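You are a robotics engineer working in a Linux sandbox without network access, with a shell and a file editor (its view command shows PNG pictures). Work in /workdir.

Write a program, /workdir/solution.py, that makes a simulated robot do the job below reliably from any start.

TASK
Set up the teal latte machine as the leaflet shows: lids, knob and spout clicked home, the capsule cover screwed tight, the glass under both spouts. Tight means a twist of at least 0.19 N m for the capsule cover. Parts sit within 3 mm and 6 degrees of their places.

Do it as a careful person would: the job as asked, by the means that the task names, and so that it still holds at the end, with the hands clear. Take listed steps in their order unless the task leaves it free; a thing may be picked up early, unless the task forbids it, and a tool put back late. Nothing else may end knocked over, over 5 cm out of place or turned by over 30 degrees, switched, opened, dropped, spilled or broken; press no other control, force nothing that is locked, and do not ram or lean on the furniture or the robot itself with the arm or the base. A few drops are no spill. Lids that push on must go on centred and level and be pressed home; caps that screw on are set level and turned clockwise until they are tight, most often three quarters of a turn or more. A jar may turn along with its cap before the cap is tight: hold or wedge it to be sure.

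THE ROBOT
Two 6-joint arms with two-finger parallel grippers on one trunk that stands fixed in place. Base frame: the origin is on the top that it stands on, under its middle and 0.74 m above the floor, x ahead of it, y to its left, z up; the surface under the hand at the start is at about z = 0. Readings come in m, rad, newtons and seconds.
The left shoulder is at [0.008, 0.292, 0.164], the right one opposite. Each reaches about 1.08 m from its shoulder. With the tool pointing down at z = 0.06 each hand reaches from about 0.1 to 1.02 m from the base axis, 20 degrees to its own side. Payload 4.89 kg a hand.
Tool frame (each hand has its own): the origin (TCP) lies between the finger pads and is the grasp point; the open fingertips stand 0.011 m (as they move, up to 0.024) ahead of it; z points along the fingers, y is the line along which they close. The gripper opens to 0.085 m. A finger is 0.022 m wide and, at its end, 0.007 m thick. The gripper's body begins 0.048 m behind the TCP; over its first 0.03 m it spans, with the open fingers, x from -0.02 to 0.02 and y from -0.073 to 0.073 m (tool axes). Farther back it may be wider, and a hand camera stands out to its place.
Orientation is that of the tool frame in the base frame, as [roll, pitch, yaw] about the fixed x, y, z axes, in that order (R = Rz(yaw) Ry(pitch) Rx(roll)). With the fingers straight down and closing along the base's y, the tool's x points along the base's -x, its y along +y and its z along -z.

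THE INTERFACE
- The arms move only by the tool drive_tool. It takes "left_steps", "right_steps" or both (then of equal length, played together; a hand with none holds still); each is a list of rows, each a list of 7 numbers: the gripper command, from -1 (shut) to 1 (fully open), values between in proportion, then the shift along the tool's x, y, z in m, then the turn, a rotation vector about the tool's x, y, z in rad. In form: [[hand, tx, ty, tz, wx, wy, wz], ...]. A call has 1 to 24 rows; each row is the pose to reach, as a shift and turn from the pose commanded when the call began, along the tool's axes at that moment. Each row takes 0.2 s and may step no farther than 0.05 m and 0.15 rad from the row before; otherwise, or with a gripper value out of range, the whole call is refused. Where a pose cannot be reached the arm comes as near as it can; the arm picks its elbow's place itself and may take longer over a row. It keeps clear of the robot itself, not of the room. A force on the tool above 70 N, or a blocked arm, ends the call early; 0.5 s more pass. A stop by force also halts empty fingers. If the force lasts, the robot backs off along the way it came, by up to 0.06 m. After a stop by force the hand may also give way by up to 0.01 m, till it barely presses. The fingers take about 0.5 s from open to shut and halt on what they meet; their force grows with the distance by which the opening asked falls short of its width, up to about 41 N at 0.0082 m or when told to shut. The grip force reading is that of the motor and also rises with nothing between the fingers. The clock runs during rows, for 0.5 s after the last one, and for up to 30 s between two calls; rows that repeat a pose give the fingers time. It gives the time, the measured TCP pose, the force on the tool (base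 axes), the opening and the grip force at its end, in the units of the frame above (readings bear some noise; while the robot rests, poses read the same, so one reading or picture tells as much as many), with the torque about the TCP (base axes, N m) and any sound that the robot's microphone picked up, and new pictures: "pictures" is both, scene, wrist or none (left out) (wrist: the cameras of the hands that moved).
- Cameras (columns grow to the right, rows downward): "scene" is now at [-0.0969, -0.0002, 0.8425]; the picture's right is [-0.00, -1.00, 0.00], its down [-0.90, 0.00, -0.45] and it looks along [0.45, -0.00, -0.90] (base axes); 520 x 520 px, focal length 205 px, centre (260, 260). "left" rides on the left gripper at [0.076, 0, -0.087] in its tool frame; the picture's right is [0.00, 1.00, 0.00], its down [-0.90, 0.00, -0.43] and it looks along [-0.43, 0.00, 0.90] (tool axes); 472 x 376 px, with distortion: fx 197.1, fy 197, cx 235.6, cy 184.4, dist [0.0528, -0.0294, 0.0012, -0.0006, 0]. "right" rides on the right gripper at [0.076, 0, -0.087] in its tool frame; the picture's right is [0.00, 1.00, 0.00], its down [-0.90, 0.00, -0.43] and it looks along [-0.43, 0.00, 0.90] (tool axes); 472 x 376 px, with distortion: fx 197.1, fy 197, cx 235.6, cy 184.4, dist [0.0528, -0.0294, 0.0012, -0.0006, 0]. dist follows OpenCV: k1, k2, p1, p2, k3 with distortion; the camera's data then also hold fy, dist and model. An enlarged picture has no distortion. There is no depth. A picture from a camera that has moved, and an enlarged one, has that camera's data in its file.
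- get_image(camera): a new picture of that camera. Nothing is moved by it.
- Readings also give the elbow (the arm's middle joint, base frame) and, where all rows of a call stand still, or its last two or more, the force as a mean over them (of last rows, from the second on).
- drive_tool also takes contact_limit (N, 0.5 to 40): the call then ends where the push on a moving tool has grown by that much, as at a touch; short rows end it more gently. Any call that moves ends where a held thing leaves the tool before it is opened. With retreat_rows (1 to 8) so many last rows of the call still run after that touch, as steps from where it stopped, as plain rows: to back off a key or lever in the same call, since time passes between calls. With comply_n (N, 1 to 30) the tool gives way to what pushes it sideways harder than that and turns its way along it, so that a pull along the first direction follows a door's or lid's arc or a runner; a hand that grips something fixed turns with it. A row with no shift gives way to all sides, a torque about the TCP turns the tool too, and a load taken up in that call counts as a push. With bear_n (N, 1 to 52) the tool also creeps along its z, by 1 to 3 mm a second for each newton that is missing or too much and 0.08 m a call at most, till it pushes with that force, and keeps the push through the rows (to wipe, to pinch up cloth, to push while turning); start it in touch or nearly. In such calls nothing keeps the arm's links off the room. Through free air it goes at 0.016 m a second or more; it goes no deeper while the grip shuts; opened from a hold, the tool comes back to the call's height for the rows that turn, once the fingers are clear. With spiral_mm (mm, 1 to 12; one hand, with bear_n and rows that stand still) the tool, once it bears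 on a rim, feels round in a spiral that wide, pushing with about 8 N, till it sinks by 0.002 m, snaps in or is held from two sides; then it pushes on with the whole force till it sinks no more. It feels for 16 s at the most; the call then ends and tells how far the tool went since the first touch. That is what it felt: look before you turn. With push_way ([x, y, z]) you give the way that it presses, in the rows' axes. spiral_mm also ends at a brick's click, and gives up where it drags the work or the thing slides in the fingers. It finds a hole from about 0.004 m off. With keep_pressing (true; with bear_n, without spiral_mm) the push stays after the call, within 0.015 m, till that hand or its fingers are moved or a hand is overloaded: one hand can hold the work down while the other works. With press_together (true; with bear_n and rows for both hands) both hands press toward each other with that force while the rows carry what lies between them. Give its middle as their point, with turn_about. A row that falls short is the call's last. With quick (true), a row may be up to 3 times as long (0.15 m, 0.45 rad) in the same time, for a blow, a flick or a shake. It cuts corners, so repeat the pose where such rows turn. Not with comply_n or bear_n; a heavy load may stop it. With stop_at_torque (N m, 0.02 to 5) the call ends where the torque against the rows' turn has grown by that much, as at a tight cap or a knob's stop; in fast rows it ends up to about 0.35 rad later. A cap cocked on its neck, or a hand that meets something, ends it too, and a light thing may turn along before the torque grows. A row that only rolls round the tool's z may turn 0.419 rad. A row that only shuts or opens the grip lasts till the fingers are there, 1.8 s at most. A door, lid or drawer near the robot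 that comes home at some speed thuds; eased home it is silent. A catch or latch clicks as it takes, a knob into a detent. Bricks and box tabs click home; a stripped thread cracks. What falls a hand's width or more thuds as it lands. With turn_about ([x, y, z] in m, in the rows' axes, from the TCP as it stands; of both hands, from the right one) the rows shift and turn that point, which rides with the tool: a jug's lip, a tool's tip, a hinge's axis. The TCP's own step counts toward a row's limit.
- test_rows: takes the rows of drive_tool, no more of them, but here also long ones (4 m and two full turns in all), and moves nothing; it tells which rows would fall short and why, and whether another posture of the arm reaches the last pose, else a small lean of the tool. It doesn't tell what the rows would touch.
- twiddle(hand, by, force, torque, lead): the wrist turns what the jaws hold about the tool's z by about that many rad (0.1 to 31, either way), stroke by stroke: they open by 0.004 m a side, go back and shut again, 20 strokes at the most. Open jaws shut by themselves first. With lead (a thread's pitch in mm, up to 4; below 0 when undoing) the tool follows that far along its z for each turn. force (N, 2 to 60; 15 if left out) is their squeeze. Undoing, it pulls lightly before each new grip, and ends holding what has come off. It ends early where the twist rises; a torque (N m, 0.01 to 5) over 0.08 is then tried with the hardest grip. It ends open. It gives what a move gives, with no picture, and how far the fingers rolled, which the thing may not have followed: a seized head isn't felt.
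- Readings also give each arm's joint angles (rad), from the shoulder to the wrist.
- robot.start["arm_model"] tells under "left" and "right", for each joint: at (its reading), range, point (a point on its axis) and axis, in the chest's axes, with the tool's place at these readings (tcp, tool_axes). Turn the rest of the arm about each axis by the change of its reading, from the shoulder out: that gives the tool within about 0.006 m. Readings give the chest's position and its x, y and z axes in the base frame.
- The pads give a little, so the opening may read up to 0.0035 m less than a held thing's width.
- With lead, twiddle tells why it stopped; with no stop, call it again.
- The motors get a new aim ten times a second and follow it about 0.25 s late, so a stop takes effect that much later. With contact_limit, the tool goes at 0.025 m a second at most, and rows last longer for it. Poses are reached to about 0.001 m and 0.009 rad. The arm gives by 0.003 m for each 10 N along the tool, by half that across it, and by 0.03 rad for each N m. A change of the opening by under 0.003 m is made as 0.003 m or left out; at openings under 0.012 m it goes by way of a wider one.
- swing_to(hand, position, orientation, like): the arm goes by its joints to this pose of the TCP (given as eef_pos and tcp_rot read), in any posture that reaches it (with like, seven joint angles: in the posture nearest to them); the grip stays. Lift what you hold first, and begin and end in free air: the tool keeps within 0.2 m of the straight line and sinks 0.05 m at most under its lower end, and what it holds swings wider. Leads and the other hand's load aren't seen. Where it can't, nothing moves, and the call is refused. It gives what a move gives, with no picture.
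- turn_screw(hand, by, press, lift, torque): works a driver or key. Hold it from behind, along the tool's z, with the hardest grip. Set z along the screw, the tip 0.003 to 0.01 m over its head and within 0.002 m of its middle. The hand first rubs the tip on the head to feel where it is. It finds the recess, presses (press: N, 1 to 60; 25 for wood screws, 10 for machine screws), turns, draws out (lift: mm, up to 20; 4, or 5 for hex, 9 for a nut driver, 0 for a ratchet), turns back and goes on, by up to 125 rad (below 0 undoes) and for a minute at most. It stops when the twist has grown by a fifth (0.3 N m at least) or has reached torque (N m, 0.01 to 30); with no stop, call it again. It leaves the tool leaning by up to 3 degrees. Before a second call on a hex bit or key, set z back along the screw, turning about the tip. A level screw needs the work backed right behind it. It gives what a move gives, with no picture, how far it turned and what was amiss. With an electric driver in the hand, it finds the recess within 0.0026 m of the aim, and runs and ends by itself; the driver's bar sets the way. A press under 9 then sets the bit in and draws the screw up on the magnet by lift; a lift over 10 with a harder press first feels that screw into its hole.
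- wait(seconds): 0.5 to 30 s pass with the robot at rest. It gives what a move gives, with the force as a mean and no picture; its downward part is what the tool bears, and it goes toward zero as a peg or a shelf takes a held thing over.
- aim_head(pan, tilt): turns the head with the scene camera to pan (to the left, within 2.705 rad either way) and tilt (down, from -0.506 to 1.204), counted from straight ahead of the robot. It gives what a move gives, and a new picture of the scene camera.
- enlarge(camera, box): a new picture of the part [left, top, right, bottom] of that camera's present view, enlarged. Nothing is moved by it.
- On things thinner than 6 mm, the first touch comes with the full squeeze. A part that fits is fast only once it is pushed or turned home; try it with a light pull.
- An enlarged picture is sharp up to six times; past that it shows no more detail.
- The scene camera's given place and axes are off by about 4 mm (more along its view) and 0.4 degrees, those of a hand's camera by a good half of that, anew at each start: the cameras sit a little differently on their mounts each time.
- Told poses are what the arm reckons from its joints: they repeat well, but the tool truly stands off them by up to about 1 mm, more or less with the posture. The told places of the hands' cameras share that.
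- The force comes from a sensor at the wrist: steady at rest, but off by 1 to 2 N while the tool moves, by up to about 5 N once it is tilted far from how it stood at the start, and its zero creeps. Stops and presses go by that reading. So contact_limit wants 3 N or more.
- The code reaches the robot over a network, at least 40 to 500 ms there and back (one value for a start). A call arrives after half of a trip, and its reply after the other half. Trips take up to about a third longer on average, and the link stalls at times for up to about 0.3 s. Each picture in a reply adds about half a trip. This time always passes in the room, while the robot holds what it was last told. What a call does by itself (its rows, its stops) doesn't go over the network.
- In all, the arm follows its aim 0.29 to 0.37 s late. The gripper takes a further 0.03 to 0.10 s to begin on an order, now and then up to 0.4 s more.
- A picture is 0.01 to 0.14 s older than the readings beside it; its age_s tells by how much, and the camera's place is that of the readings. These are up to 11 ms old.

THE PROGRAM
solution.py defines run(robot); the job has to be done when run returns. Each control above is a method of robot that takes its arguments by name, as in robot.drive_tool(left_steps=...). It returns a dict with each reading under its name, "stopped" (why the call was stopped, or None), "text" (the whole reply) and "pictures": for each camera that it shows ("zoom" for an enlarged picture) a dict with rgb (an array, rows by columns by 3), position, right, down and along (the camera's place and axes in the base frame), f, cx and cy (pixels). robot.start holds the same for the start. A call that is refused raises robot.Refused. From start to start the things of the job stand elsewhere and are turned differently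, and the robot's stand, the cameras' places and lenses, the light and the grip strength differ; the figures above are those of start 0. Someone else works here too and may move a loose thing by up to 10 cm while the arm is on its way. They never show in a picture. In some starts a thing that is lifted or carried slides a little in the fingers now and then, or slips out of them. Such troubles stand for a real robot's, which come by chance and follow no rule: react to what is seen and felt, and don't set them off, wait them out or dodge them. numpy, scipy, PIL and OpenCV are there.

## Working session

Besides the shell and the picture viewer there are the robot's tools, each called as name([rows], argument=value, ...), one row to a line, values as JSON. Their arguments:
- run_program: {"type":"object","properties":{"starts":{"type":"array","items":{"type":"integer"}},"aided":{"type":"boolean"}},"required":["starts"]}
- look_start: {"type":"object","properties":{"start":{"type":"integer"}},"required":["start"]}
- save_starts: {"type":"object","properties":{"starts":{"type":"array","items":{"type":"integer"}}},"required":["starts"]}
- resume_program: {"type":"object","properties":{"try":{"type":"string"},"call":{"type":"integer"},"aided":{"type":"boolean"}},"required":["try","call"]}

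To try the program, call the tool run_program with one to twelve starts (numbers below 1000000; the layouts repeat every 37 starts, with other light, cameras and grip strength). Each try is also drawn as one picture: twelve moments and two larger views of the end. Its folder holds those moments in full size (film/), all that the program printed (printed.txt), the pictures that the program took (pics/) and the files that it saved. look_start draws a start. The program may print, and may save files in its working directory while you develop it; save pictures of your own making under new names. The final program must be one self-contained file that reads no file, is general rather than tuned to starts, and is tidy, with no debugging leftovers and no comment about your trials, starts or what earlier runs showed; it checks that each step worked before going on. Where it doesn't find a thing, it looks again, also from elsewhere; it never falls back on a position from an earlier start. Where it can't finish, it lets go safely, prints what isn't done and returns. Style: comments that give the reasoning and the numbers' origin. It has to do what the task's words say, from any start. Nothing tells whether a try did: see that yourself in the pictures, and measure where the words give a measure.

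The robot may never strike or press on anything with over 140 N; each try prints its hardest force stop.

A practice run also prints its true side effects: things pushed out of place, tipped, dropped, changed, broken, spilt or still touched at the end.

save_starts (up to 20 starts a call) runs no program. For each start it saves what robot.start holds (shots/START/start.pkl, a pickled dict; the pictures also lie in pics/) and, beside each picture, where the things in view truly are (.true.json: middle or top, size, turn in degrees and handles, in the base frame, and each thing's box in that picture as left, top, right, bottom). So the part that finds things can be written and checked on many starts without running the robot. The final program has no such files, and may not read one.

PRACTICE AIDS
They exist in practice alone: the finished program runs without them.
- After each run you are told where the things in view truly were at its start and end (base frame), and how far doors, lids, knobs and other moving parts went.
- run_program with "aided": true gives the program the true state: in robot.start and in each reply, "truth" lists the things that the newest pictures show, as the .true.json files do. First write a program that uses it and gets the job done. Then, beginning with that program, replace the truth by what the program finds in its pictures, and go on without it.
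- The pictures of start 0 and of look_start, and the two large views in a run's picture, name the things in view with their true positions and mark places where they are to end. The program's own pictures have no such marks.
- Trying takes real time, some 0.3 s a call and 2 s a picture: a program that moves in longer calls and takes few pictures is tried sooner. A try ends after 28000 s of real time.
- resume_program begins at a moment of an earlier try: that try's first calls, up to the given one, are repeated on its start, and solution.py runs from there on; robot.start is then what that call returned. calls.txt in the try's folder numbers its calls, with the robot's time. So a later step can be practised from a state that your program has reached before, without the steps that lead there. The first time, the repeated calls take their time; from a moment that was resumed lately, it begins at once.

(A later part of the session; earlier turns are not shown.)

```bash
cd /workdir && cat src/d_view.py src/e_find.py
```

```text
# ----------------------------------------------------- pictures and fitting

# What an edge counts that is out of sight: about as much as one that meets something by chance.
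UNSEEN = .25
CHANCE = np.random.default_rng(0)


class View:
    """An enlarged picture, which has no distortion, with its camera.

    'told' is the camera's pose as the robot reckons it; 'mount' (shared by all views of
    that camera) holds the correction for how it really sits. What may hide an edge is listed in
    'places' (the things, as far as they are known), in 'screens' (the hands, as shape and
    pose) and in 'balls' (the arms, as x, y, z and radius).
    """

    def __init__(self, picture, told, mount, places, screens, balls):
        self.rgb, self.size = picture['rgb'], np.array(picture['rgb'].shape[1::-1])
        self.f, self.centre = picture['f'], np.array([picture['cx'], picture['cy']]) - .5
        self.told, self.mount, self.places, self.screens, self.balls = told, mount, places, screens, balls
        self._slopes = {}

    @property
    def pose(self):
        return self.told @ nudge(self.mount)

    def shrunk(self, factor):
        cx, cy = (self.centre + .5) * factor
        rgb = cv2.resize(self.rgb, None, fx=factor, fy=factor, interpolation=cv2.INTER_AREA)
        return View(dict(rgb=rgb, f=self.f * factor, cx=cx, cy=cy),
                    self.told, self.mount, self.places, self.screens, self.balls)

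    def pixels(self, in_camera):
        return in_camera[..., :2] / np.maximum(in_camera[..., 2:], 1e-3) * self.f + self.centre

    def project(self, points):
        return self.pixels(apply(inv(self.pose), points))

    def inside(self, pixels, border=3):
        return ((pixels > border) & (pixels < self.size - 1 - border)).all(-1)

    def tints(self, blur, black):
        """Log brightness, log(red / green) and log(blue / green): alike in light and in shade.

        'black' is added first, to keep the grain of dark places down.
        """
        light = cv2.GaussianBlur(np.log(self.rgb.astype(np.float32) + black), (0, 0), blur)
        return np.dstack([light.mean(2), light[..., ::2] - light[..., 1:2]])

    def slopes(self, blur):
        """The tints' gradients at this blur, along x and then along y, each in units of its own grain."""
        if blur not in self._slopes:
            image = self.tints(blur, 25)
            gx, gy = cv2.Sobel(image, -1, 1, 0), cv2.Sobel(image, -1, 0, 1)
            grain = np.percentile(np.hypot(gx[::3, ::3], gy[::3, ::3]), 35, axis=(0, 1))
            grain = np.float32(math.sqrt(3) * np.maximum(grain, np.array([.012, .004, .004]) / blur))
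            self._slopes[blur] = np.dstack([gx / grain, gy / grain])
        return self._slopes[blur]

    def crests(self):
        """For each of eight directions, how firm an edge across it lies within a pixel or two."""
        gx, gy = np.dsplit(self.slopes(1.2), 2)
        xx, xy, yy = (gx * gx).sum(2), (gx * gy).sum(2), (gy * gy).sum(2)
        out = np.zeros((8, *xx.shape), np.float32)
        for k in range(8):
            c, s = math.cos(k * math.pi / 8), math.sin(k * math.pi / 8)
            strength = np.sqrt(np.maximum(3 * (c * c * xx + 2 * c * s * xy + s * s * yy) - 2 * (xx + yy), 0))
            crest = firmness(strength) * (strength > .92 * cv2.dilate(strength, None))
            out[k] = cv2.blur(cv2.dilate(crest, None), (3, 3))
        out[:, [0, -1]] = out[:, :, [0, -1]] = UNSEEN
        return out

    def roughly_met(self, in_camera, normals, weight):
        """The share of these edge samples that lie on a crest, for each row of their points in the camera's frame."""
        column, row = np.clip(np.rint(self.pixels(np.float32(in_camera))), 0, self.size - 1).astype(int).T
        direction = np.rint(np.arctan2(normals[:, 1], normals[:, 0]) * 8 / math.pi).astype(int) % 8
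        return weight @ self.crests[direction[:, None], row, column] / weight.sum()

    def response(self, pixels, normals, tone, blur, averaged):
        """How strong an edge across these normals is at these pixels (rows by columns).

        Some edges are averaged over five places along them, which halves the grain.
        """
        steps = [averaged * normals[..., ::-1] * (k, -k) for k in (-6, -3, 0, 3, 6)]
        g = sum(cv2.remap(self.slopes(blur), (pixels + step).astype(np.float32), None, cv2.INTER_LINEAR)
                for step in steps) * np.where(averaged, .4, .2)
        nx, ny = normals[..., :1], normals[..., 1:]
        across = g[..., :3] * nx + g[..., 3:] * ny
        along = g[..., 3:] * nx - g[..., :3] * ny
        strength = np.sqrt(np.maximum((across ** 2 - 2 * along ** 2).sum(-1), 0))
        return np.where(tone * across.sum(-1) < 0, 0, strength)

    def hidden(self, in_camera, own=None):
        """Which of these points of the camera's frame lie behind something other than their own shape."""
        pose = self.pose
        middles, rays = apply(inv(pose), self.balls[:, :3]), unit(in_camera)
        along = rays @ middles.T
        hidden = ((along > 0) & (along < np.linalg.norm(in_camera, axis=1)[:, None])
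                  & ((middles ** 2).sum(1) - along ** 2 < self.balls[:, 3] ** 2)).any(1)
        for screen, place in self.screens + [(thing.shape, place) for thing, place in self.places.items()]:
            if screen.solids and screen.solids is not getattr(own, 'solids', None) and not hidden.all():
                there = inv(place) @ pose
                hidden[~hidden] = screen.hides(apply(there, in_camera[~hidden]), there[:3, 3], 1.2 * MM)
        return hidden

    def facing(self, shape, seen):
        """The samples of a shape that face the camera; their points in its frame, normals in the picture, weights.

        'seen' is the shape's pose in the camera's frame.
        """
        s = shape.samples[shape.shown(inv(seen)[:3, 3])]
        points = apply(seen, s[:, :3])
        step = self.pixels(apply(seen, s[:, :3] + 1e-4 * s[:, 3:6])) - self.pixels(points)
        # An edge that runs towards the camera is foreshortened, and counts for less.
        share = np.minimum(np.linalg.norm(step, axis=1) * np.abs(points[:, 2]) / self.f / 1e-4, 1)
        # So do marks on a face that is seen at a grazing angle, since they crowd together.
        squarely = np.abs((unit(points) @ seen[:3, :3] * s[:, 6:9]).sum(1))
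        share *= np.where((s[:, 6:9] == s[:, 9:12]).all(1), np.minimum(squarely / .3, 1), 1)
        keep = share > .25
        return s[keep], points[keep], unit(step[keep])[:, ::-1] * (1, -1), (share * s[:, 14])[keep]

    def edges(self, shape, seen):
        """Those of the facing samples that show in the picture; their pixels, normals, depths and weights."""
        s, points, normals, weight = self.facing(shape, seen)
        pixels = self.pixels(points)
        keep = self.inside(pixels) & (points[:, 2] > .03)
        keep[keep] = ~self.hidden(points[keep], shape)
        return s[keep], pixels[keep], normals[keep], points[keep, 2], weight[keep]


def firmness(strength):
    """0 for grain, towards 1 for any true edge: strong edges must not outvote faint ones."""
    return strength ** 2 / (strength ** 2 + 9)


def match(view, shape, seen, reach):
    """Pair each edge sample with the likeliest edge of the picture within reach (m) of it."""
    s, pixels, normals, depth, weight = view.edges(shape, seen)
    if len(s) < 4:
        return None
    scale = view.f / np.median(depth)
    span = max(2.5, reach * scale)
    offsets = np.linspace(-span, span, 2 * min(30, int(2 * span)) + 1)
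    probe = pixels[:, None] + normals[:, None] * offsets[:, None]
    # The edges of clear things are always faint. Others are averaged where they run straight for 24 pixels.
    averaged = shape.clear | (s[:, 15] * scale > 24)
    strength = view.response(probe, normals[:, None], s[:, 13:14], 1.2 if span < 12 else 2., averaged[:, None, None])
    left, middle, right = strength[:, :-2], strength[:, 1:-1], strength[:, 2:]
    merit = ((middle >= left) & (middle > right)) * firmness(middle) * middle ** .25
    merit = merit * np.exp(-(offsets[1:-1] / span) ** 2 * 1.5)
    row, best = np.arange(len(s)), merit.argmax(1)
    a, b, c = left[row, best], middle[row, best], right[row, best]
    peak = np.clip((a - c) / np.minimum(2 * (a - 2 * b + c), -1e-6), -.5, .5)
    offset = offsets[best + 1] + peak * (offsets[1] - offsets[0])
    return dict(points=s[:, :3], normals=normals, found=pixels + normals * offset[:, None],
                metres=depth / view.f, full=weight, weight=weight * firmness(b) * (merit[row, best] > 0))


def fit(terms, spread, reaches, start=0.):
    """Move the parameters from their start till the shapes' edges lie on those of the pictures.

    terms: (view, shape, function from the parameters to the shape's pose in the camera's frame).
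    spread: how large each parameter is expected to be. reaches: the shrinking search width, in mm.
    Gives the parameters and the share of the edges that were met.
    """
    x = np.zeros(len(spread)) + start
    for reach in reaches:
        pairs = [(view, seen, match(view, shape, seen(x), reach * MM)) for view, shape, seen in terms]
        pairs = [pair for pair in pairs if pair[2]]
        if not pairs:
            return x, 0.

        def gaps(x):
            return np.concatenate([((view.pixels(apply(seen(x), m['points'])) - m['found'])
                                    * m['normals']).sum(1) * m['metres'] for view, seen, m in pairs])

        weight, full, metres = (np.concatenate([m[key] for _, _, m in pairs])
                                for key in ('weight', 'full', 'metres'))
        gap = gaps(x)
        slope = np.array([(gaps(x + step) - gap) / 1e-3 for step in np.diag(spread * 1e-3)]).T
        # Neighbouring samples err together, hence the generous 0.6 mm for each.
        noise = np.maximum(.6 * MM, metres)
        here, change = x / spread, np.zeros(len(x))
        for _ in range(6):
            width = np.maximum(reach * .3 * MM, .6 * metres)
            w = weight / (1 + ((gap + slope @ change) / width) ** 2) ** 2 / noise ** 2
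            normal = slope.T @ (slope * w[:, None]) + np.eye(len(x))
            change = -np.linalg.solve(normal, slope.T @ (w * gap) + here)
        x = x + change * spread
    met = np.exp(-(gaps(x) / np.maximum(.7 * MM, 1.3 * metres)) ** 2)
    return x, float((weight * met).sum() / full.sum())


def refit(view, shape, pose, spread, reaches=(5, 3, 2, 1.2, .8, .8), about=None):
    """A shape's pose by this view, and the share of its edges that it shows there.

    The spread counts in the shape's own frame, or in the frame 'about'.
    """
    about = pose if about is None else about
    seen, rest = inv(view.pose) @ about, inv(about) @ pose
    x, met = fit([(view, shape, lambda x: seen @ nudge(x) @ rest)], spread, reaches)
    return about @ nudge(x) @ rest, met


def visible(view, shape, pose):
    """The share of a shape's edges, of those that face the camera, that nothing hides or cuts off."""
    seen = inv(view.pose) @ pose
    return len(view.edges(shape, seen)[0]) / max(1, len(view.facing(shape, seen)[0]))


def hunt(view, shape, pose, spread, about):
    """The few shifts and turns, of thousands within this spread, that bring most of a shape's edges together."""
    s, _, normals, depth, weight = view.edges(shape, inv(view.pose) @ pose)
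    if len(s) < 8:
        return []
    some = np.s_[::1 + len(s) // 100]
    points, seen = apply(inv(about) @ pose, s[some, :3]), inv(view.pose) @ about
    best = np.zeros((1, 6))
    # Each round scatters less widely round the best of the last, and looks at a finer picture (pixels to the mm).
    for scatter, fineness, kept in ((1, .7, 24), (.3, 1, 14), (.12, 1.6, 6)):
        coarse = view.shrunk(min(1., fineness / MM * np.median(depth) / view.f))
        tries = np.vstack([best, *(best[:, None] + CHANCE.normal(0, scatter, (len(best), 4000 // len(best), 6)))])
        steps = tries * spread
        moved = points @ Rotation.from_rotvec(-steps[:, 3:]).as_matrix() + steps[:, None, :3]
        merits = coarse.roughly_met(apply(seen, moved), normals[some], weight[some]) - .003 * (tries ** 2).sum(1)
        chosen = []
        for _ in range(kept):
            chosen.append(merits.argmax())
            merits[((moved[:, ::5] - moved[chosen[-1], ::5]) ** 2).sum(2).mean(1) < (2 * MM) ** 2] = -1
        best = tries[chosen]
    return best * spread


def seek(view, shape, pose, spreads, about, doubt=.04):
    """A shape's pose by a sharp view, and the share of its edges met.

    It is expected within the first spread of this pose, but may lie anywhere within the second. A plain fit
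    would then settle on a neighbouring edge, such as the grid's next slot or a shadow's rim. A far pose
    has to beat the near one by the share 'doubt'.
    """
    def shown(there):
        return view.edges(shape, inv(view.pose) @ there)[4].sum() + 1

    def worth(found, met):
        """Nothing is gained by hiding edges, and of two fits that are alike the nearer is the likelier."""
        stray = np.linalg.norm(apply(found, shape.hull) - apply(pose, shape.hull), axis=1).mean()
        return UNSEEN + (met - UNSEEN) * min(1., shown(found) / shown(pose)) - 5 * stray

    near, far = spreads
    plain = refit(view, shape, pose, near, (2.5, 1.5, 1, .8, .8), about)
    rivals = [refit(view, shape, there @ inv(about) @ pose, np.maximum(near, far / 3), (1.5, 1, .8, .8), there)
              for there in (about @ nudge(x) for x in hunt(view, shape, pose, far, about))]
    return max([plain] + rivals, key=lambda result: worth(*result) + doubt * (result is plain))


# ---------------------------------------------------------- finding things

# The job's share of the bench, in cells of 1 cm.
CELLS = np.array([(x, y, 0) for x in np.arange(-.03, .7, .01) for y in np.arange(-.54, .63, .01)])
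# Hues as log(red / green) and log(blue / green), less those of the bench's top in the same
# picture. That takes out the light and the camera's colour cast.
HUES = [('bench', 0, 0), ('clear', .03, .06), ('grey', .15, .12), ('cream', .19, .02), ('teal', -.3, .15),
        ('teal', -.1, .16), ('brown', .36, -.23), ('brown', .58, -.45), ('purple', .6, .85)]
# A shape that lies right has 0.6 to 0.9 of its edges met, one that lies wrong less than half.
SEEN = .5
# The merit of a right guess is 0.5 to 0.8; a wrong one gets near that only on another thing, which that then claims.
FOUND = .45
# How far a first guess may be off: shift (m) and turn (rad) in level axes, the camera's own errors included.
GUESSED = np.array([5, 5, 1.5, .3, .3, 4]) * MM_DEG
# The same, as a rule and at the worst, by a camera whose mount is known: on the bench, and stuck in a hole or a seat.
ON_BENCH = np.array([[4, 4, .7, .15, .15, 3], [6, 6, .3, 0, 0, 5]]) * MM_DEG
STUCK = np.array([[3, 3, .7, 1.5, 1.5, 3], [3, 3, .7, 2.5, 2.5, 5]]) * MM_DEG
# Just let go in its seat. Between the pads, with y from one to the other; a round head may also roll there.
LET_GO = np.array([[2, 2, 1.5, 1.5, 1.5, 2], [4, 4, 3, 4, 4, 4]]) * MM_DEG
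IN_HAND = np.array([[.4, .6, .5, .4, .3, .5], [4, .6, 5, .6, 5, .6]]) * MM_DEG
BY_ITS_HEAD = np.array([[.4, .6, .5, .4, .3, .5], [4, .6, 5, 2, 3, 4]]) * MM_DEG
# Closing in on a seat: the whole machine, and then the host with its play.
AS_A_WHOLE, WITH_PLAY = np.array([[1.5, 1.5, .7, .15, .15, .7], [1, 1, .4, .1, .1, .7]]) * MM_DEG


def without(places, *things):
    return {thing: pose for thing, pose in places.items() if thing not in things}


def at(image, pixels):
    return image[np.rint(pixels[:, 1]).astype(int), np.rint(pixels[:, 0]).astype(int)]


class Search:
    """One view, made ready for trying a thing at many places: its hues, and its edges where nothing known shows."""

    def __init__(self, view):
        # The tolerances below, which count in pixels, suit at most 0.9 of them to the millimetre.
        sight = np.r_[(view.size / 2 - view.centre) / view.f, 1]
        scale = view.f * max(-sight @ view.pose[2, :3], .3) / view.pose[2, 3]
        self.view = view = view.shrunk(min(1., 900 / scale))
        self.cells = CELLS[clearance(CELLS + 3 * MM * UP, without(view.places, BENCH)) > 8 * MM]
        self.open = self.unexplained()
        hues = view.tints(1.2, 8)[..., 1:]
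        bare = at(hues, self.showing(0)[1])
        bare = bare[::1 + len(bare) // 400]
        # The bench's top has one hue all over, so that is the commonest.
        alike = np.linalg.norm(bare[:, None] - bare, axis=2) < .03
        bench = np.median(bare[alike[alike.sum(1).argmax()]], 0) if len(bare) else 0
        self.hue = self.open * np.argmin([((hues - bench - np.float32(hue[1:])) ** 2).sum(2) for hue in HUES], 0)
        view.crests[:, ~self.open] = UNSEEN

    def unexplained(self):
        """The pixels that show neither the robot nor a thing that is known."""
        view = self.view
        columns, rows = view.size // 4
        grid = (np.dstack(np.meshgrid(range(columns), range(rows))).reshape(-1, 2) + .5) * view.size / (columns, rows)
        rays = np.c_[(grid - view.centre) / view.f, np.ones(len(grid))]
        depths = view.pose[2, 3] / np.maximum(-rays @ view.pose[2, :3], .2)
        free = np.uint8(~view.hidden(rays * depths[:, None])).reshape(rows, columns)
        free = cv2.resize(free, tuple(view.size), interpolation=cv2.INTER_NEAREST) > 0
        free[[0, -1]] = free[:, [0, -1]] = False
        return free

    def showing(self, height):
        """The points at this height over the free cells that show in the view, with their pixels and depths."""
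        points = self.cells + height * UP
        in_camera = apply(inv(self.view.pose), points)
        pixels = self.view.pixels(in_camera)
        keep = self.view.inside(pixels) & (in_camera[:, 2] > .05)
        keep[keep] = at(self.open, pixels[keep])
        return points[keep], pixels[keep], in_camera[keep, 2]

    def blobs(self, colours, height, radius, fill):
        """The points at this height where a patch of about this radius has these colours, the likeliest first.

        A thin thing fills only so much of the patch.
        """
        points, pixels, depths = self.showing(height)
        sums = cv2.integral(np.uint8(np.isin(self.hue, [k for k, hue in enumerate(HUES) if hue[0] in colours])))

        def share(reach):
            half = np.maximum(reach * self.view.f / depths, 1.5)[:, None]
            low, high = (np.clip(np.rint(pixels + side * half), 0, self.view.size) for side in (-1, 1))
            a, b, c, d = (at(sums, np.c_[x[:, 0], y[:, 1]]) for x in (low, high) for y in (low, high))
            return (a - b - c + d) / (high - low).prod(1)

        # A wall has the colour all round, a part only in the middle.
        merits = share(.45 * radius) + share(.8 * radius) - 1.5 * share(2 * radius)
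        for _ in range(6):
            if merits.max(initial=0) < .3 * fill:
                return
            best = points[merits.argmax()]
            yield best
            merits[np.linalg.norm(points - best, axis=1) < max(.8 * radius, .025)] = 0

    def guesses(self, thing, rest, yaws, spot=None):
        """(share of its edges that are roughly met, pose) for a thing that rests in this way, the best first.

        It is tried round this spot, or else wherever its colours show.
        """
        hull = apply(rest, thing.shape.hull)
        middle = (hull.min(0) + hull.max(0)) / 2
        radius = np.hypot(*(hull - middle)[:, :2].T).max()
        fill = min(1., .8 * cv2.contourArea(cv2.convexHull(np.float32(hull[:, :2] / radius))))
        step, reach = max(2.5 * MM, radius / 40), max(.02, .5 * radius)
        steps = np.arange(-reach, reach + MM, step)
        camera, out = inv(self.view.pose), []
        offsets = np.array([(x, y, 0) for x in steps for y in steps])
        # The capsule's underside is of grey foil.
        colours = thing.colours + ('grey',) * (thing is CAPSULE and fallen(rest))
        for blob in self.blobs(colours, middle[2], radius, fill) if spot is None else [spot]:
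            best = 0, None
            for yaw in np.arange(yaws[0], yaws[1] + 1e-3, min(2.2 * step / radius, 20 * DEG)):
                pose = standing(*blob[:2], yaw) @ shift(-middle[0], -middle[1]) @ rest
                _, points, normals, weight = self.view.facing(thing.shape, camera @ pose)
                some = np.s_[::1 + len(points) // 80]
                met = self.view.roughly_met(points[some] + offsets[:, None] @ camera[:3, :3].T, normals[some], weight[some])
                best = max(best, (met.max(), shift(*offsets[met.argmax()]) @ pose), key=lambda guess: guess[0])
            out.append(best)
        return sorted(out, key=lambda guess: -guess[0])


def middle_of(thing, pose):
    """A level frame in the middle of a thing."""
    return shift(*apply(pose, thing.shape.hull).mean(0))


def kept_level(thing, pose, found):
    """The pose, slid and turned over what it stands on as far as it was found to be."""
    before, after = middle_of(thing, pose), middle_of(thing, found)
    return standing(*after[:2, 3], yaw_of(found @ inv(pose)), before[2, 3]) @ inv(before) @ pose


def judge(views, thing, pose):
    """A thing's pose by the best of these views, the share of its edges that they meet, and how much they show.

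    The last is 1 for each sharp view of the whole thing.
    """
    shares = np.array([visible(view, thing.shape, pose) for view in views])
    # A view is sharp with 0.8 pixels to the millimetre, or with 40 across the thing.
    scales = np.array([view.f / norm(view.pose[:3, 3] - pose[:3, 3]) for view in views])
    weights = shares ** 2 * np.minimum(1, scales * max(1 / 800, thing.radius / 60))
    best = [k for k in np.argsort(-weights)[:3] if shares[k] > .4]
    if not best:
        return pose, 0., 0.
    reaches = max(7, 60 * thing.radius), 5, 3, 2, 1.2
    fits = [refit(views[k], thing.shape, pose, GUESSED, reaches, middle_of(thing, pose)) for k in best]
    met = np.average([met for _, met in fits], weights=weights[best])
    return kept_level(thing, pose, fits[0][0]), met, weights[best].sum()


def merit(met, shown):
    """The share of a thing's edges that are met, drawn towards chance where little of it shows."""
    return (met * shown + UNSEEN * .2) / (shown + .2)


def candidates(rests, views):
    """(merit, thing, pose) for all that looks like a thing in one of its rests, the best first."""
    guesses, judged = [], []
    for search in map(Search, views):
        for thing, rest, yaws in rests:
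            guesses += [(rough, thing, pose) for rough, pose in search.guesses(thing, rest, yaws)[:3] if rough > .3]
    for _, thing, pose in sorted(guesses, key=lambda guess: -guess[0]):
        if not any(other is thing and alike(thing, pose, found) for _, other, found in judged):
            found, met, shown = judge(views, thing, pose)
            judged.append((merit(met, shown), thing, found))
    return sorted(judged, key=lambda candidate: -candidate[0])


def find_leaflet(view, pose):
    """The leaflet's pose by a view of the scene camera; this pose, if it doesn't show."""
    view.places = without(view.places, LEAFLET, ROOM)
    fits = [(pose, SEEN), judge([view], LEAFLET, pose)]
    # Its panels repeat every 84 mm and have a printed frame: a fit that lies on those meets up to 0.9 of the edges.
    if fits[1][1] < .93:
        guesses = [pose] + [guess for *_, guess in candidates([(LEAFLET, *LEAFLET.rests[0])], [view])[:2]]
        fits += [judge([view], LEAFLET, guess @ shift(.084 * step, back))
                 for guess in guesses for step in range(-2, 3) for back in (-.015, 0, .015)]
    return max(fits, key=lambda result: result[1] - .3 * norm(result[0][:3, 3] - pose[:3, 3]))[0]


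def locate(view, thing, pose):
    """A thing's pose by a sharp view, from a guess up to 12 mm off, and the share of its edges met."""
    if not on_bench(thing, pose):
        return seek(view, thing.shape, pose, STUCK, middle_of(thing, pose))
    found, met = seek(view, thing.shape, pose, ON_BENCH, middle_of(thing, pose))
    return kept_level(thing, pose, found), met


def identify(view, rests, hunch):
    """(merit, thing, pose) for the thing, in one of its rests, that best explains a sharp view of a hunch's place."""
    def fitted(guesses):
        fits = [(thing, *locate(view, thing, pose)) for thing, pose in guesses]
        return [(merit(met, visible(view, thing.shape, pose) ** 2), thing, pose, met)
                for thing, pose, met in fits if vacant(thing, pose, view.places)]

    def evidence(rival):
        """The edges that are met beyond what a wrong attitude meets. Most things that fall stay upright."""
        _, thing, pose, met = rival
        return view.edges(thing.shape, inv(view.pose) @ pose)[4].sum() * (met - .35) * (1 if fallen(pose) else 1.15)

    search, spot = Search(view), middle_of(*hunch)[:3, 3]
    guesses = sorted(((rough, thing, pose) for thing, rest, yaws in rests
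                      for rough, pose in search.guesses(thing, rest, yaws, spot)), key=lambda guess: -guess[0])
    rivals = fitted([hunch] + [guess[1:] for guess in guesses[:5]])
    _, best, *_ = max(rivals, key=lambda rival: rival[0], default=(0, None))
    # The share of edges that are met would favour an attitude that shows nothing but an outline.
    rivals += fitted([(thing, pose) for _, thing, pose in guesses[5:] if thing is best])
    worth, thing, pose = max((rival for rival in rivals if rival[1] is best), key=evidence, default=(0, *hunch))[:3]
    return worth, thing, floor_first(view, thing, pose) if thing in (TANK, CONTAINER) else pose


def floor_first(view, vessel, pose):
    """A vessel's pose, turned end for end if it lies and its floor shows at the other end.

    Both ends have the same outline, but the floor darkens the last 4 mm of the upper wall, by 2 to 20 %.
    Seen aslant, that band is up to 7 mm wide.
    """
    up, half = np.rint(pose[2, :2]), vessel.shape.blocks[0][1][:2]
    wall = [[(*(up + side * up[::-1]) * half, z) for side in np.linspace(-.7, .7, 40)] for z in np.arange(2.5, 9) * MM]

    def band(pose):
        light = cv2.remap(view.tints(.8, 8), np.float32(view.project(apply(pose, wall))), None, cv2.INTER_LINEAR)[..., 0]
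        return np.median(light[2:] - light[:-2], axis=1).max()

    other = pose @ shift(z=vessel.height) @ turn(*up * math.pi)
    return other if norm(up) == 1 and band(other) > band(pose) + .015 else pose


def alike(thing, a, b):
    step = inv(a) @ b
    return norm(step[:3, 3]) < 5 * MM and lean_of(step) < .2 and abs(wrap(yaw_of(step), thing.period or 1e-9)) < .1


def on_bench(thing, pose):
    return thing.shape.heights(pose)[0] < 3.5 * MM


def fallen(pose):
    return lean_of(pose) > 45 * DEG


def vacant(thing, pose, places):
    """Whether none of these things stands on the bench where this one would."""
    points = np.vstack([thing.shape.hull, [frame[:3, 3] for frame, _ in thing.shape.blocks]])
    others = {other: there for other, there in without(places, BENCH, ROOM).items() if on_bench(other, there)}
    # A thin thing can't reach deep into another one, so those are compared by their footprints.
    own, *prints = [cv2.convexHull(np.float32(apply(there, other.shape.hull)[:, :2] / MM))
                    for other, there in [(thing, pose), *without(others, MACHINE, MAST).items()]]
    shared = any(cv2.intersectConvexConvex(own, other)[0] > .4 * min(map(cv2.contourArea, (own, other)))
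                 for other in prints)
    return not on_bench(thing, pose) or not shared and clearance(apply(pose, points), others).min() > -3 * MM
```

```bash
cd /workdir && cat src/g_cell.py src/i_look.py
```

```text
# -------------------------------------------------------------- the robot

class Trouble(Exception):
    """A step has not worked; the text tells what was seen or felt."""


class Hand(Arm):
    """An arm with its latest readings, its camera, and what it holds: (part, its pose in the tool)."""

    def __init__(self, side, start):
        super().__init__(start['arm_model'][side]['point'][0])
        self.side = side
        self.opening = .085
        self.load = None
        self.read(start)
        self.camera = Camera(start['pictures'][side], self.pose)

    def read(self, reply):
        self.pose = shift(*reply[self.side + '_eef_pos'])
        self.pose[:3, :3] = Rotation.from_euler('xyz', reply[self.side + '_tcp_rot']).as_matrix()
        self.joints = np.delete(reply[self.side + '_joint angles'], 2)
        self.width = float(np.clip(reply[self.side + '_gripper_width'], 0, .085))
        self.force = np.array(reply[self.side + '_contact_force'], float)

    @property
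    def load_pose(self):
        return self.pose @ self.load[1]

    @property
    def pads_yaw(self):
        """The heading of the pads' faces, across the line along which they close."""
        return math.atan2(-self.pose[0, 1], self.pose[1, 1])

    def carrying_to(self, pose):
        """The tool pose that brings the load to this pose."""
        return pose @ inv(self.load[1])


class Camera:
    """A camera's lens and whole picture, and how it rides on its carrier: as told, and the correction to that."""

    def __init__(self, picture, carrier):
        self.whole = {key: picture[key] for key in ('rgb', 'f', 'cx', 'cy')}
        told = shift(*picture['position'])
        told[:3, :3] = Rotation.from_matrix(np.transpose([picture[k] for k in ('right', 'down', 'along')])).as_matrix()
        self.on_carrier = inv(carrier) @ told
        self.mount = np.zeros(6)


def eased(length):
    """Stops from 0 to 1 along a way that is this many full steps long, slower at both ends.

    The last stop comes twice: the arm lags by a third of a second, and readings are wanted at rest.
    """
    speeds = [min(1., .35 * (k + 1)) for k in range(int(length / 2) + 3)]
    count = next(n for n in range(1, len(speeds) + 1) if 2 * sum(speeds[:n]) >= length)
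    steps = np.array(speeds[:count] + speeds[count - 1::-1] + [0])
    return np.cumsum(steps) / steps.sum()


class Cell:
    """The robot, and where the things are thought to be."""

    def __init__(self, robot):
        self.robot = robot
        self.hands = [Hand('left', robot.start), Hand('right', robot.start)]
        self.scene = Camera(robot.start['pictures']['scene'], np.eye(4))
        self.places = {BENCH: np.eye(4), MAST: np.eye(4)}
        self.seated = []
        # The parts that have fallen at some time, and so may lie in any attitude.
        self.dropped = set()
        # (thing, pose) for where a missing thing may be: still to be looked at, and looked at in vain.
        self.hunches, self.tried = [], []
        # Where to search first. The arms' feet hide most from the scene camera.
        self.trail = [hand.base * hand.mirror for hand in self.hands]
        # Whether the part in work has clicked home or has been screwed tight.
        self.fast = False
        # After one hard stop, every move is made slowly and ends at a touch.
        self.wary = False

    def call(self, control, **arguments):
        try:
            reply = getattr(self.robot, control)(**arguments)
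        except self.robot.Refused as refusal:
            raise Trouble(f'{control} was refused: {refusal}') from refusal
        for hand in self.hands:
            if hand.side + '_eef_pos' in reply:
                hand.read(reply)
        self.fast |= 'snap' in reply['text']
        self.wary |= 'passed its limit' in str(reply['stopped'])
        for hand in self.hands:
            stop = str(hand.side + '_steps' in arguments and reply['stopped'])
            hand.margin += .012 * ('on something' in stop)
            # Shut on a load, the fingers stand some 8 mm wider than they are asked to.
            if hand.load and ('left the tool' in stop or hand.width < hand.opening + MM):
                part, pose, hand.load = hand.load[0], hand.load_pose, None
                # It has fallen into its seat, if it was over that, or else onto the bench.
                seat = self.places[part.host] @ part.seat if part.host in self.places else np.eye(4)
                over = norm(seat[:2, 3] - pose[:2, 3]) < .03
                self.dropped.add(part)
                self.lose(part, standing(*pose[:2, 3], yaw_of(pose), over * seat[2, 3]))
                raise Trouble(f'the {part.name} has slipped out of the fingers')
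        return reply

    def other(self, hand):
        return self.hands[hand is self.hands[0]]

    def missing(self):
        held = [hand.load[0] for hand in self.hands if hand.load]
        return [thing for thing in (MACHINE, BLOCK, *PARTS) if thing not in (*self.places, *self.seated, *held)]

    def attitudes(self, things):
        """(thing, rest, span of headings) for each way in which these things may stand or lie.

        Much looks nearly the same turned by half, so each half turn counts as a way of its own.
        """
        return [(thing, rest, (start, min(start + math.pi, last))) for thing in things
                for rest, (first, last) in thing.rests + thing.falls * (thing in self.dropped)
                for start in np.arange(first, max(last, first + DEG), math.pi)]

    def lose(self, thing, pose):
        """Give up a thing's place, with those of the parts on it, and search from this pose on."""
        stuck = [part for part in IN_BLOCK if part not in self.seated]
        for lost in (thing, *{MACHINE: self.seated, BLOCK: stuck}.get(thing, ())):
            self.places.pop(lost, None)
        self.hunches.append((thing, pose))
        self.trail = [pose[:3, 3]]

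    def open_hunches(self):
        """The hunches that are still worth a look; the block's holes count among them."""
        holes = [(part, self.places[BLOCK] @ hole) for part, hole in IN_BLOCK.items() if BLOCK in self.places]
        return [(thing, pose) for thing, pose in holes + self.hunches
                if thing in self.missing() and vacant(thing, pose, self.places)
                and not any(other is thing and alike(thing, pose, there) for other, there in self.tried)]

    def with_seated(self, places):
        """Add to these places those of the parts that sit on the machine."""
        for part in self.seated:
            if part.host in places:
                places.setdefault(part, places[part.host] @ part.seat)
        return places

    def space(self, hand, beside=True):
        """The hand's room among all that is known or suspected, with the other arm beside it or not."""
        places = self.with_seated({**dict(self.open_hunches()[::-1]), **self.places})
        return Space(hand, places, self.other(hand), self.other(hand).joints if beside else None)

    def drive(self, hand, poses, **options):
        """Play these tool poses as rows. Gives the last reply, at the first stop at the latest."""
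        origin = hand.pose
        for first in range(0, len(poses), 24):
            steps = [inv(origin) @ pose for pose in poses[first:first + 24]]
            rows = [[hand.opening / .0425 - 1, *map(float, step[:3, 3]), *map(float, rotvec(step))] for step in steps]
            reply = self.call('drive_tool', **{hand.side + '_steps': rows}, **options)
            if reply['stopped']:
                break
            origin = origin @ steps[-1]
        return reply

    def line(self, hand, goal, step=.02, **options):
        """Go straight to the goal, by at most this step (m) a row."""
        way = inv(hand.pose) @ goal
        length = max(norm(way[:3, 3]) / step, norm(rotvec(way)) / .1)
        return self.drive(hand, [between(hand.pose, goal, share) for share in eased(length)], **options)

    def go(self, hand, goal, step=.02, **options):
        """Go straight to the goal, where nothing should be in the way."""
        self.arrive(hand, goal, self.line(hand, goal, step, **(self.guard() | options)))

    def guard(self):
        """15 N is well above what the wrist's sensor is off by in a tilted, moving hand."""
        return dict(contact_limit=15) if self.wary else {}

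    def arrive(self, hand, goal, reply):
        if reply['stopped']:
            raise Trouble(f'the {hand.side} hand was {reply["stopped"].split(";")[0]}')
        if norm(hand.pose[:3, 3] - goal[:3, 3]) > .01:
            raise Trouble(f'the {hand.side} hand fell short of its goal')

    def settle(self, hand, goal, point=(0, 0, 0), within=.2 * MM):
        """Work off what the joints' play leaves between the goal and this point of the tool."""
        for _ in range(4):
            if norm((apply(goal, point) - apply(hand.pose, point))[:2]) < within:
                break
            self.go(hand, goal)

    def jaws(self, hand, opening):
        hand.opening = float(np.clip(opening, 0, .085))
        self.drive(hand, [hand.pose] * 2)

    def route(self, hand, joints, patience=200):
        """While a thing's place isn't known, the hand keeps above the tallest."""
        return self.space(hand).route(hand.joints, joints, hand.width, hand.load, .25 * bool(self.missing()), patience)

    def gets_to(self, hand, postures):
        """Go to the first of these postures to which there is a free way, and tell whether there was one."""
        for joints in postures:
            if np.abs(joints - hand.joints).max() < .01:
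                return True
            if (way := self.route(hand, joints)) is not None:
                self.follow(hand, way, self.guard())
                return True
        return False

    def travel(self, hand, goal, feeling=0.):
        """Go to this tool pose by a way that is clear of everything. The planner has found one before, by chance.

        Within the distance 'feeling' of the goal the hand goes slowly and stops at a touch.
        """
        way = self.route(hand, hand.solve(goal)[0], 1000)
        if way is None:
            raise Trouble(f'no free way for the {hand.side} hand')
        points = hand.links(way)[0][:, :3, 3]
        near = np.argmax(np.linalg.norm(points - points[-1], axis=1) < feeling) if feeling else len(way)
        for stretch, guard in ((way[:near + 1], self.guard()), (way[near:], dict(contact_limit=8))):
            if len(stretch) > 1:
                self.follow(hand, stretch, guard)

    def follow(self, hand, way, guard):
        poses = hand.links(way)[0]
        # Rows may step 0.05 m and 0.15 rad; a load is carried more gently.
        lengths = [max(norm(b[:3, 3] - a[:3, 3]) / (.03 if hand.load else .04), norm(rotvec(inv(a) @ b)) / .125)
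                   for a, b in zip(poses, poses[1:])]
        along = np.r_[0, np.cumsum(lengths)]
        stops = eased(along[-1]) * along[-1]
        rows = hand.links(np.transpose([np.interp(stops, along, q) for q in way.T]))[0]
        self.arrive(hand, poses[-1], self.drive(hand, rows, **guard))

    def outlook(self, hand, joints=None, picture=None):
        """What this hand's camera (None: the scene camera) has in sight, as the arm stands or with these joints.

        Without a picture it serves to work out what would show.
        """
        camera, carrier, shapes, balls = hand.camera if hand else self.scene, np.eye(4), [], []
        for each in self.hands:
            supposed = each is hand and joints is not None
            poses, links = each.links(joints if supposed else each.joints)
            pose = poses[0] if supposed else each.pose
            carrier = pose if each is hand else carrier
            balls.append(np.c_[links[0], each.RADII])
            shapes.append((hand_shape(round(each.width, 3)), pose))
            if each.load:
                shapes.append((each.load[0].shape, pose @ each.load[1]))
        return View(picture or camera.whole, carrier @ camera.on_carrier, camera.mount,
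                    self.places, shapes, np.vstack(balls))

    def look(self, hand, points, margin=.012):
        """A picture by this hand's camera (None: the scene camera), enlarged to these points and a margin (m)."""
        view = self.outlook(hand)
        in_camera = apply(inv(view.pose), points)
        pixels, pad = view.pixels(in_camera), margin * view.f / max(in_camera[:, 2].min(), .05)
        low, high = np.clip(pixels.min(0) - pad, 0, view.size), np.clip(pixels.max(0) + pad, 0, view.size)
        # Enlarging by more than six shows no more detail.
        span = view.size * np.clip(((high - low) / view.size).max(), 1 / 6, 1)
        corner = np.clip((low + high - span) / 2, 0, view.size - span)
        box = [int(round(edge)) for edge in (*corner, *(corner + span))]
        reply = self.call('enlarge', camera=hand.side if hand else 'scene', box=box)
        return self.outlook(hand, picture=reply['pictures']['zoom'])


# -------------------------------------------------------------- surveying

# A square of the bench, to be searched in one picture, and the places of such squares.
PATCH = Thing('patch', Shape().mark(110, 110, 0, 10).mark(55, 55, 0, 10))
PATCHES = [shift(x, y) for x in (.1, .3, .5) for y in (-.42, -.22, -.02, .18, .36, .54)]
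# From this merit on, a guess is worth a close look.
HUNCH = .33


class Surveyor(Planner):
    """Finds the things: the scene camera gives hunches, which a hand's camera confirms."""

    def __init__(self, robot):
        super().__init__(robot)
        self.ready = False
        self.unfound = set()

    def idle(self, hand, rests):
        """Bring an arm into one of these rests; if need be, the other arm makes way first."""
        other = self.other(hand)
        for aside in [other.joints, *self.rests(other)[:5]]:
            if self.gets_to(other, [aside]) and self.gets_to(hand, rests):
                return
        raise Trouble(f'no free way for the {hand.side} hand')

    def retire(self, *hands):
        for hand in hands:
            self.idle(hand, self.rests(hand)[:6])

    # --- looking

    def middle_view(self):
        """The scene camera's view of the middle of the bench, up to the leaflet's height."""
        return self.look(None, [(x, y, z) for x, z in ((.2, 0), (.72, .38)) for y in (-.3, .32)], 0)

    def tiles(self):
        """The scene camera's view of the whole bench, in six pictures that overlap."""
        return [self.look(None, [(x + a, y + b, 0) for a in (-.17, .17) for b in (-.19, .19)], 0)
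                for x in (.15, .45) for y in (-.34, .02, .38)]

    def glance(self, thing, pose, hands, margin):
        """A picture of a thing by the first of these cameras that has it in sight as it stands; or None."""
        for hand in hands:
            view = self.outlook(hand)
            sight = view.pose[:3, 3] - pose[:3, 3]
            # At six times, a hand's camera has 1.8 pixels to the millimetre at 0.65 m.
            near = hand is None or norm(sight) < min(.65, 1.5 * sight[2])
            if near and visible(view, thing.shape, pose) > (.6 if thing in (MACHINE, LEAFLET) else .9):
                return self.look(hand, apply(pose, thing.shape.hull), margin)
        return None

    def eye_at(self, hand, point, distance, heading, slant):
        """The tool pose from which the hand's camera looks at this point, this far off the vertical.

        The point is put 15 degrees above the picture's middle, where the fingers don't hide it.
        """
        sight = unit(hand.camera.on_carrier[:3, :3] @ (0, -math.tan(15 * DEG), 1))
        tool = turn(z=heading) @ turn(y=math.pi - slant + math.asin(-sight[0]))
        return shift(*point) @ tool @ shift(*-(hand.camera.on_carrier[:3, 3] + distance * sight))

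    def go_and_see(self, hand, thing, pose, margin, headings=np.arange(8) * 45 * DEG, distance=.38):
        """A picture of a thing from the place that shows most of it for the least way; or None."""
        self.retire(self.other(hand))
        points = apply(pose, thing.shape.hull)
        # Seen from 24 degrees off the vertical, both the top and the sides of a thing show well.
        slants, headings = np.transpose(list(itertools.product(np.array([24, 12, 36]) * DEG, headings)))
        joints = hand.solve([self.eye_at(hand, (points.min(0) + points.max(0)) / 2, distance, heading, slant)
                             for slant, heading in zip(slants, headings)])
        free = self.space(hand).gaps(joints, hand.width, hand.load) > .025
        ways = np.abs(joints - hand.joints) @ (1, 1, 1, .5, .5, .3) + 4 * np.abs(slants - 24 * DEG)
        merits = {k: visible(self.outlook(hand, joints[k]), thing.shape, pose) - .02 * ways[k]
                  for k in np.flatnonzero(free)}
        best = [joints[k] for k in sorted(merits, key=merits.get, reverse=True)[:3] if merits[k] > .2]
        return self.look(hand, points, margin) if self.gets_to(hand, best) else None

    def close_look(self, thing, pose, margin, closer=False):
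        """A picture of a thing by a hand's camera, a free and near one if it can be; or None."""
        hands = sorted(self.hands, key=lambda hand: (bool(hand.load), norm(hand.base * hand.mirror - pose[:3, 3])))
        views = (self.go_and_see(hand, thing, pose, margin, distance=.28 if closer else .38) for hand in hands)
        return not closer and self.glance(thing, pose, hands, margin) or next(filter(None, views), None)

    # --- the cameras' mounts

    def calibrate(self, hand):
        """Find how the hand's camera really sits, from views of the machine from three sides."""
        machine = self.places[MACHINE]
        headings = yaw_of(machine) + (90 - hand.mirror[1] * np.array([0, -80, 80])) * DEG
        views = list(filter(None, (self.go_and_see(hand, MACHINE, machine, .02, heading + np.array([0, -.3, .3]), .33)
                                   for heading in headings)))
        terms = [(view, MACHINE.shape, lambda x, view=view: inv(view.told @ nudge(x[6:])) @ machine @ nudge(x[:6]))
                 for view in views]
        spread = np.r_[(10, 10, .3, .03, .03, 1) * MM_DEG, (3.5, 3.5, 3.5, .25, .25, .25) * MM_DEG]
        # By the scene camera the machine may be 20 mm off, as far as from one of its edges to the next.
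        starts = [np.zeros(6)] + [x for view in views for x in hunt(view, MACHINE.shape, machine, spread[:6], machine)[:2]]
        x, met = max((fit(terms, spread, (7, 5, 3, 2, 1.2, .8, .8), np.r_[start, np.zeros(6)]) for start in starts),
                     key=lambda result: result[1])
        if len(views) < 2 or met < SEEN:
            raise Trouble(f'the {hand.side} camera does not show the machine where it was found')
        hand.camera.mount[:] = x[6:]
        self.places[MACHINE] = machine @ nudge(x[:6])

    def get_bearings(self):
        """Find the machine and the leaflet, and by the machine how the three cameras sit."""
        for thing in (MACHINE, LEAFLET, ROOM):
            self.places.pop(thing, None)
        views = [self.middle_view()]
        for hand in (*self.hands, None):
            for worth, thing, pose in candidates(self.attitudes([MACHINE, LEAFLET]), views):
                if worth > FOUND and vacant(thing, pose, self.places):
                    self.places.setdefault(thing, pose)
            if MACHINE in self.places and LEAFLET in self.places:
                break
            if hand is None:
                raise Trouble('the machine and its leaflet are not both in sight')
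            self.retire(hand)
            views = [self.middle_view(), self.look(hand, [(.2, -.5, 0), (.2, .5, 0), (.7, 0, .4)], 0)]
        self.places[ROOM] = self.places[LEAFLET] = find_leaflet(views[0], self.places[LEAFLET])
        # The hunches keep the shoulders off the tall things while the hands go round the machine.
        self.hunches = []
        self.suspect(self.tiles())
        guessed = self.places[MACHINE]
        for hand in self.hands:
            self.calibrate(hand)
        self.retire(*self.hands)
        view, machine = self.middle_view(), self.places[MACHINE]
        # The scene camera's error shifts all things about alike.
        error = shift(*machine[:3, 3] - guessed[:3, 3])
        self.hunches = [(thing, error @ pose) for thing, pose in self.hunches]
        start = np.r_[(inv(view.told) @ error @ view.pose)[:3, 3], view.mount[3:]]
        mount, met = fit([(view, MACHINE.shape, lambda x: inv(view.told @ nudge(x)) @ machine)],
                         (4, 4, 6, .4, .4, .4) * MM_DEG, (5, 5, 3, 2, 1.2, 1), start)
        if met < SEEN:
            raise Trouble('the scene camera does not show the machine where the hands saw it')
        self.scene.mount[:] = mount
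        # The room goes by the first picture, now with the camera's true pose: since then the leaflet may have been moved.
        self.places[ROOM] = self.places[LEAFLET] = find_leaflet(views[0], error @ self.places[LEAFLET])
        self.ready = True

    # --- keeping track

    def suspect(self, views):
        self.hunches += [(thing, pose) for worth, thing, pose in candidates(self.attitudes(self.missing()), views)
                         if worth > HUNCH]

    def review(self):
        """Someone else works here too: see that what stands loose, and is in sight, has stayed where it was."""
        for thing, pose in without(self.places, BENCH, MAST, LEAFLET, ROOM).items():
            view = on_bench(thing, pose) and self.glance(thing, pose, [*self.hands, None], .015)
            if view:
                found, met, _ = judge([view], thing, pose)
                if met < .4 or norm(found[:3, 3] - pose[:3, 3]) > 5 * MM:
                    self.lose(thing, pose)
        if view := self.glance(LEAFLET, self.places[LEAFLET], [None], .1):
            self.places[LEAFLET] = find_leaflet(view, self.places[LEAFLET])

    def follow_hunches(self):
        """Take a close look at each hunch, a closer one where that leaves a doubt, and keep what they show."""
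        while hunches := self.open_hunches():
            hunch = thing, pose = hunches[0]
            for closer in (False, True):
                worth, view = 0, self.close_look(*hunch, .04, closer)
                if view:
                    view.places = without(self.with_seated({**self.places, hunch[0]: hunch[1]}), hunch[0])
                    worth, thing, pose = identify(view, self.attitudes(self.missing()), hunch)
                aside = norm((middle_of(thing, pose) - middle_of(*hunch))[:2, 3]) > .015
                if aside or not HUNCH < worth <= FOUND:
                    break
            self.tried.append(hunch)
            # Far from the picture's middle, only a very good fit is taken without a second look.
            if worth > (.7 if aside else FOUND):
                self.places[thing] = pose
                self.with_seated(self.places)
            elif aside and worth > HUNCH:
                self.hunches.insert(0, (thing, pose))

    def survey(self, part):
        """Know where everything is. What has been searched for in vain is searched for again when its turn comes."""
        if not self.ready:
            self.get_bearings()
        self.review()
        self.follow_hunches()
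        sought = set(self.missing()) - self.unfound | {MACHINE, part}
        for patch in [None] + sorted(PATCHES, key=lambda patch: min(norm(patch[:3, 3] - point) for point in self.trail)):
            if not sought & set(self.missing()):
                break
            if patch is None:
                self.retire(*[hand for hand in self.hands if not hand.load])
            self.suspect([self.middle_view(), *self.tiles()] if patch is None
                         else list(filter(None, [self.close_look(PATCH, patch, .03)])))
            self.follow_hunches()
        self.hunches, self.tried, self.unfound = [], [], set(self.missing())
        for thing in {MACHINE, part} & self.unfound:
            # Next time it is also looked for lying down.
            self.dropped.add(thing)
            self.failures[thing] += 1
            raise Trouble(f'the {thing.name} is nowhere to be seen')
```

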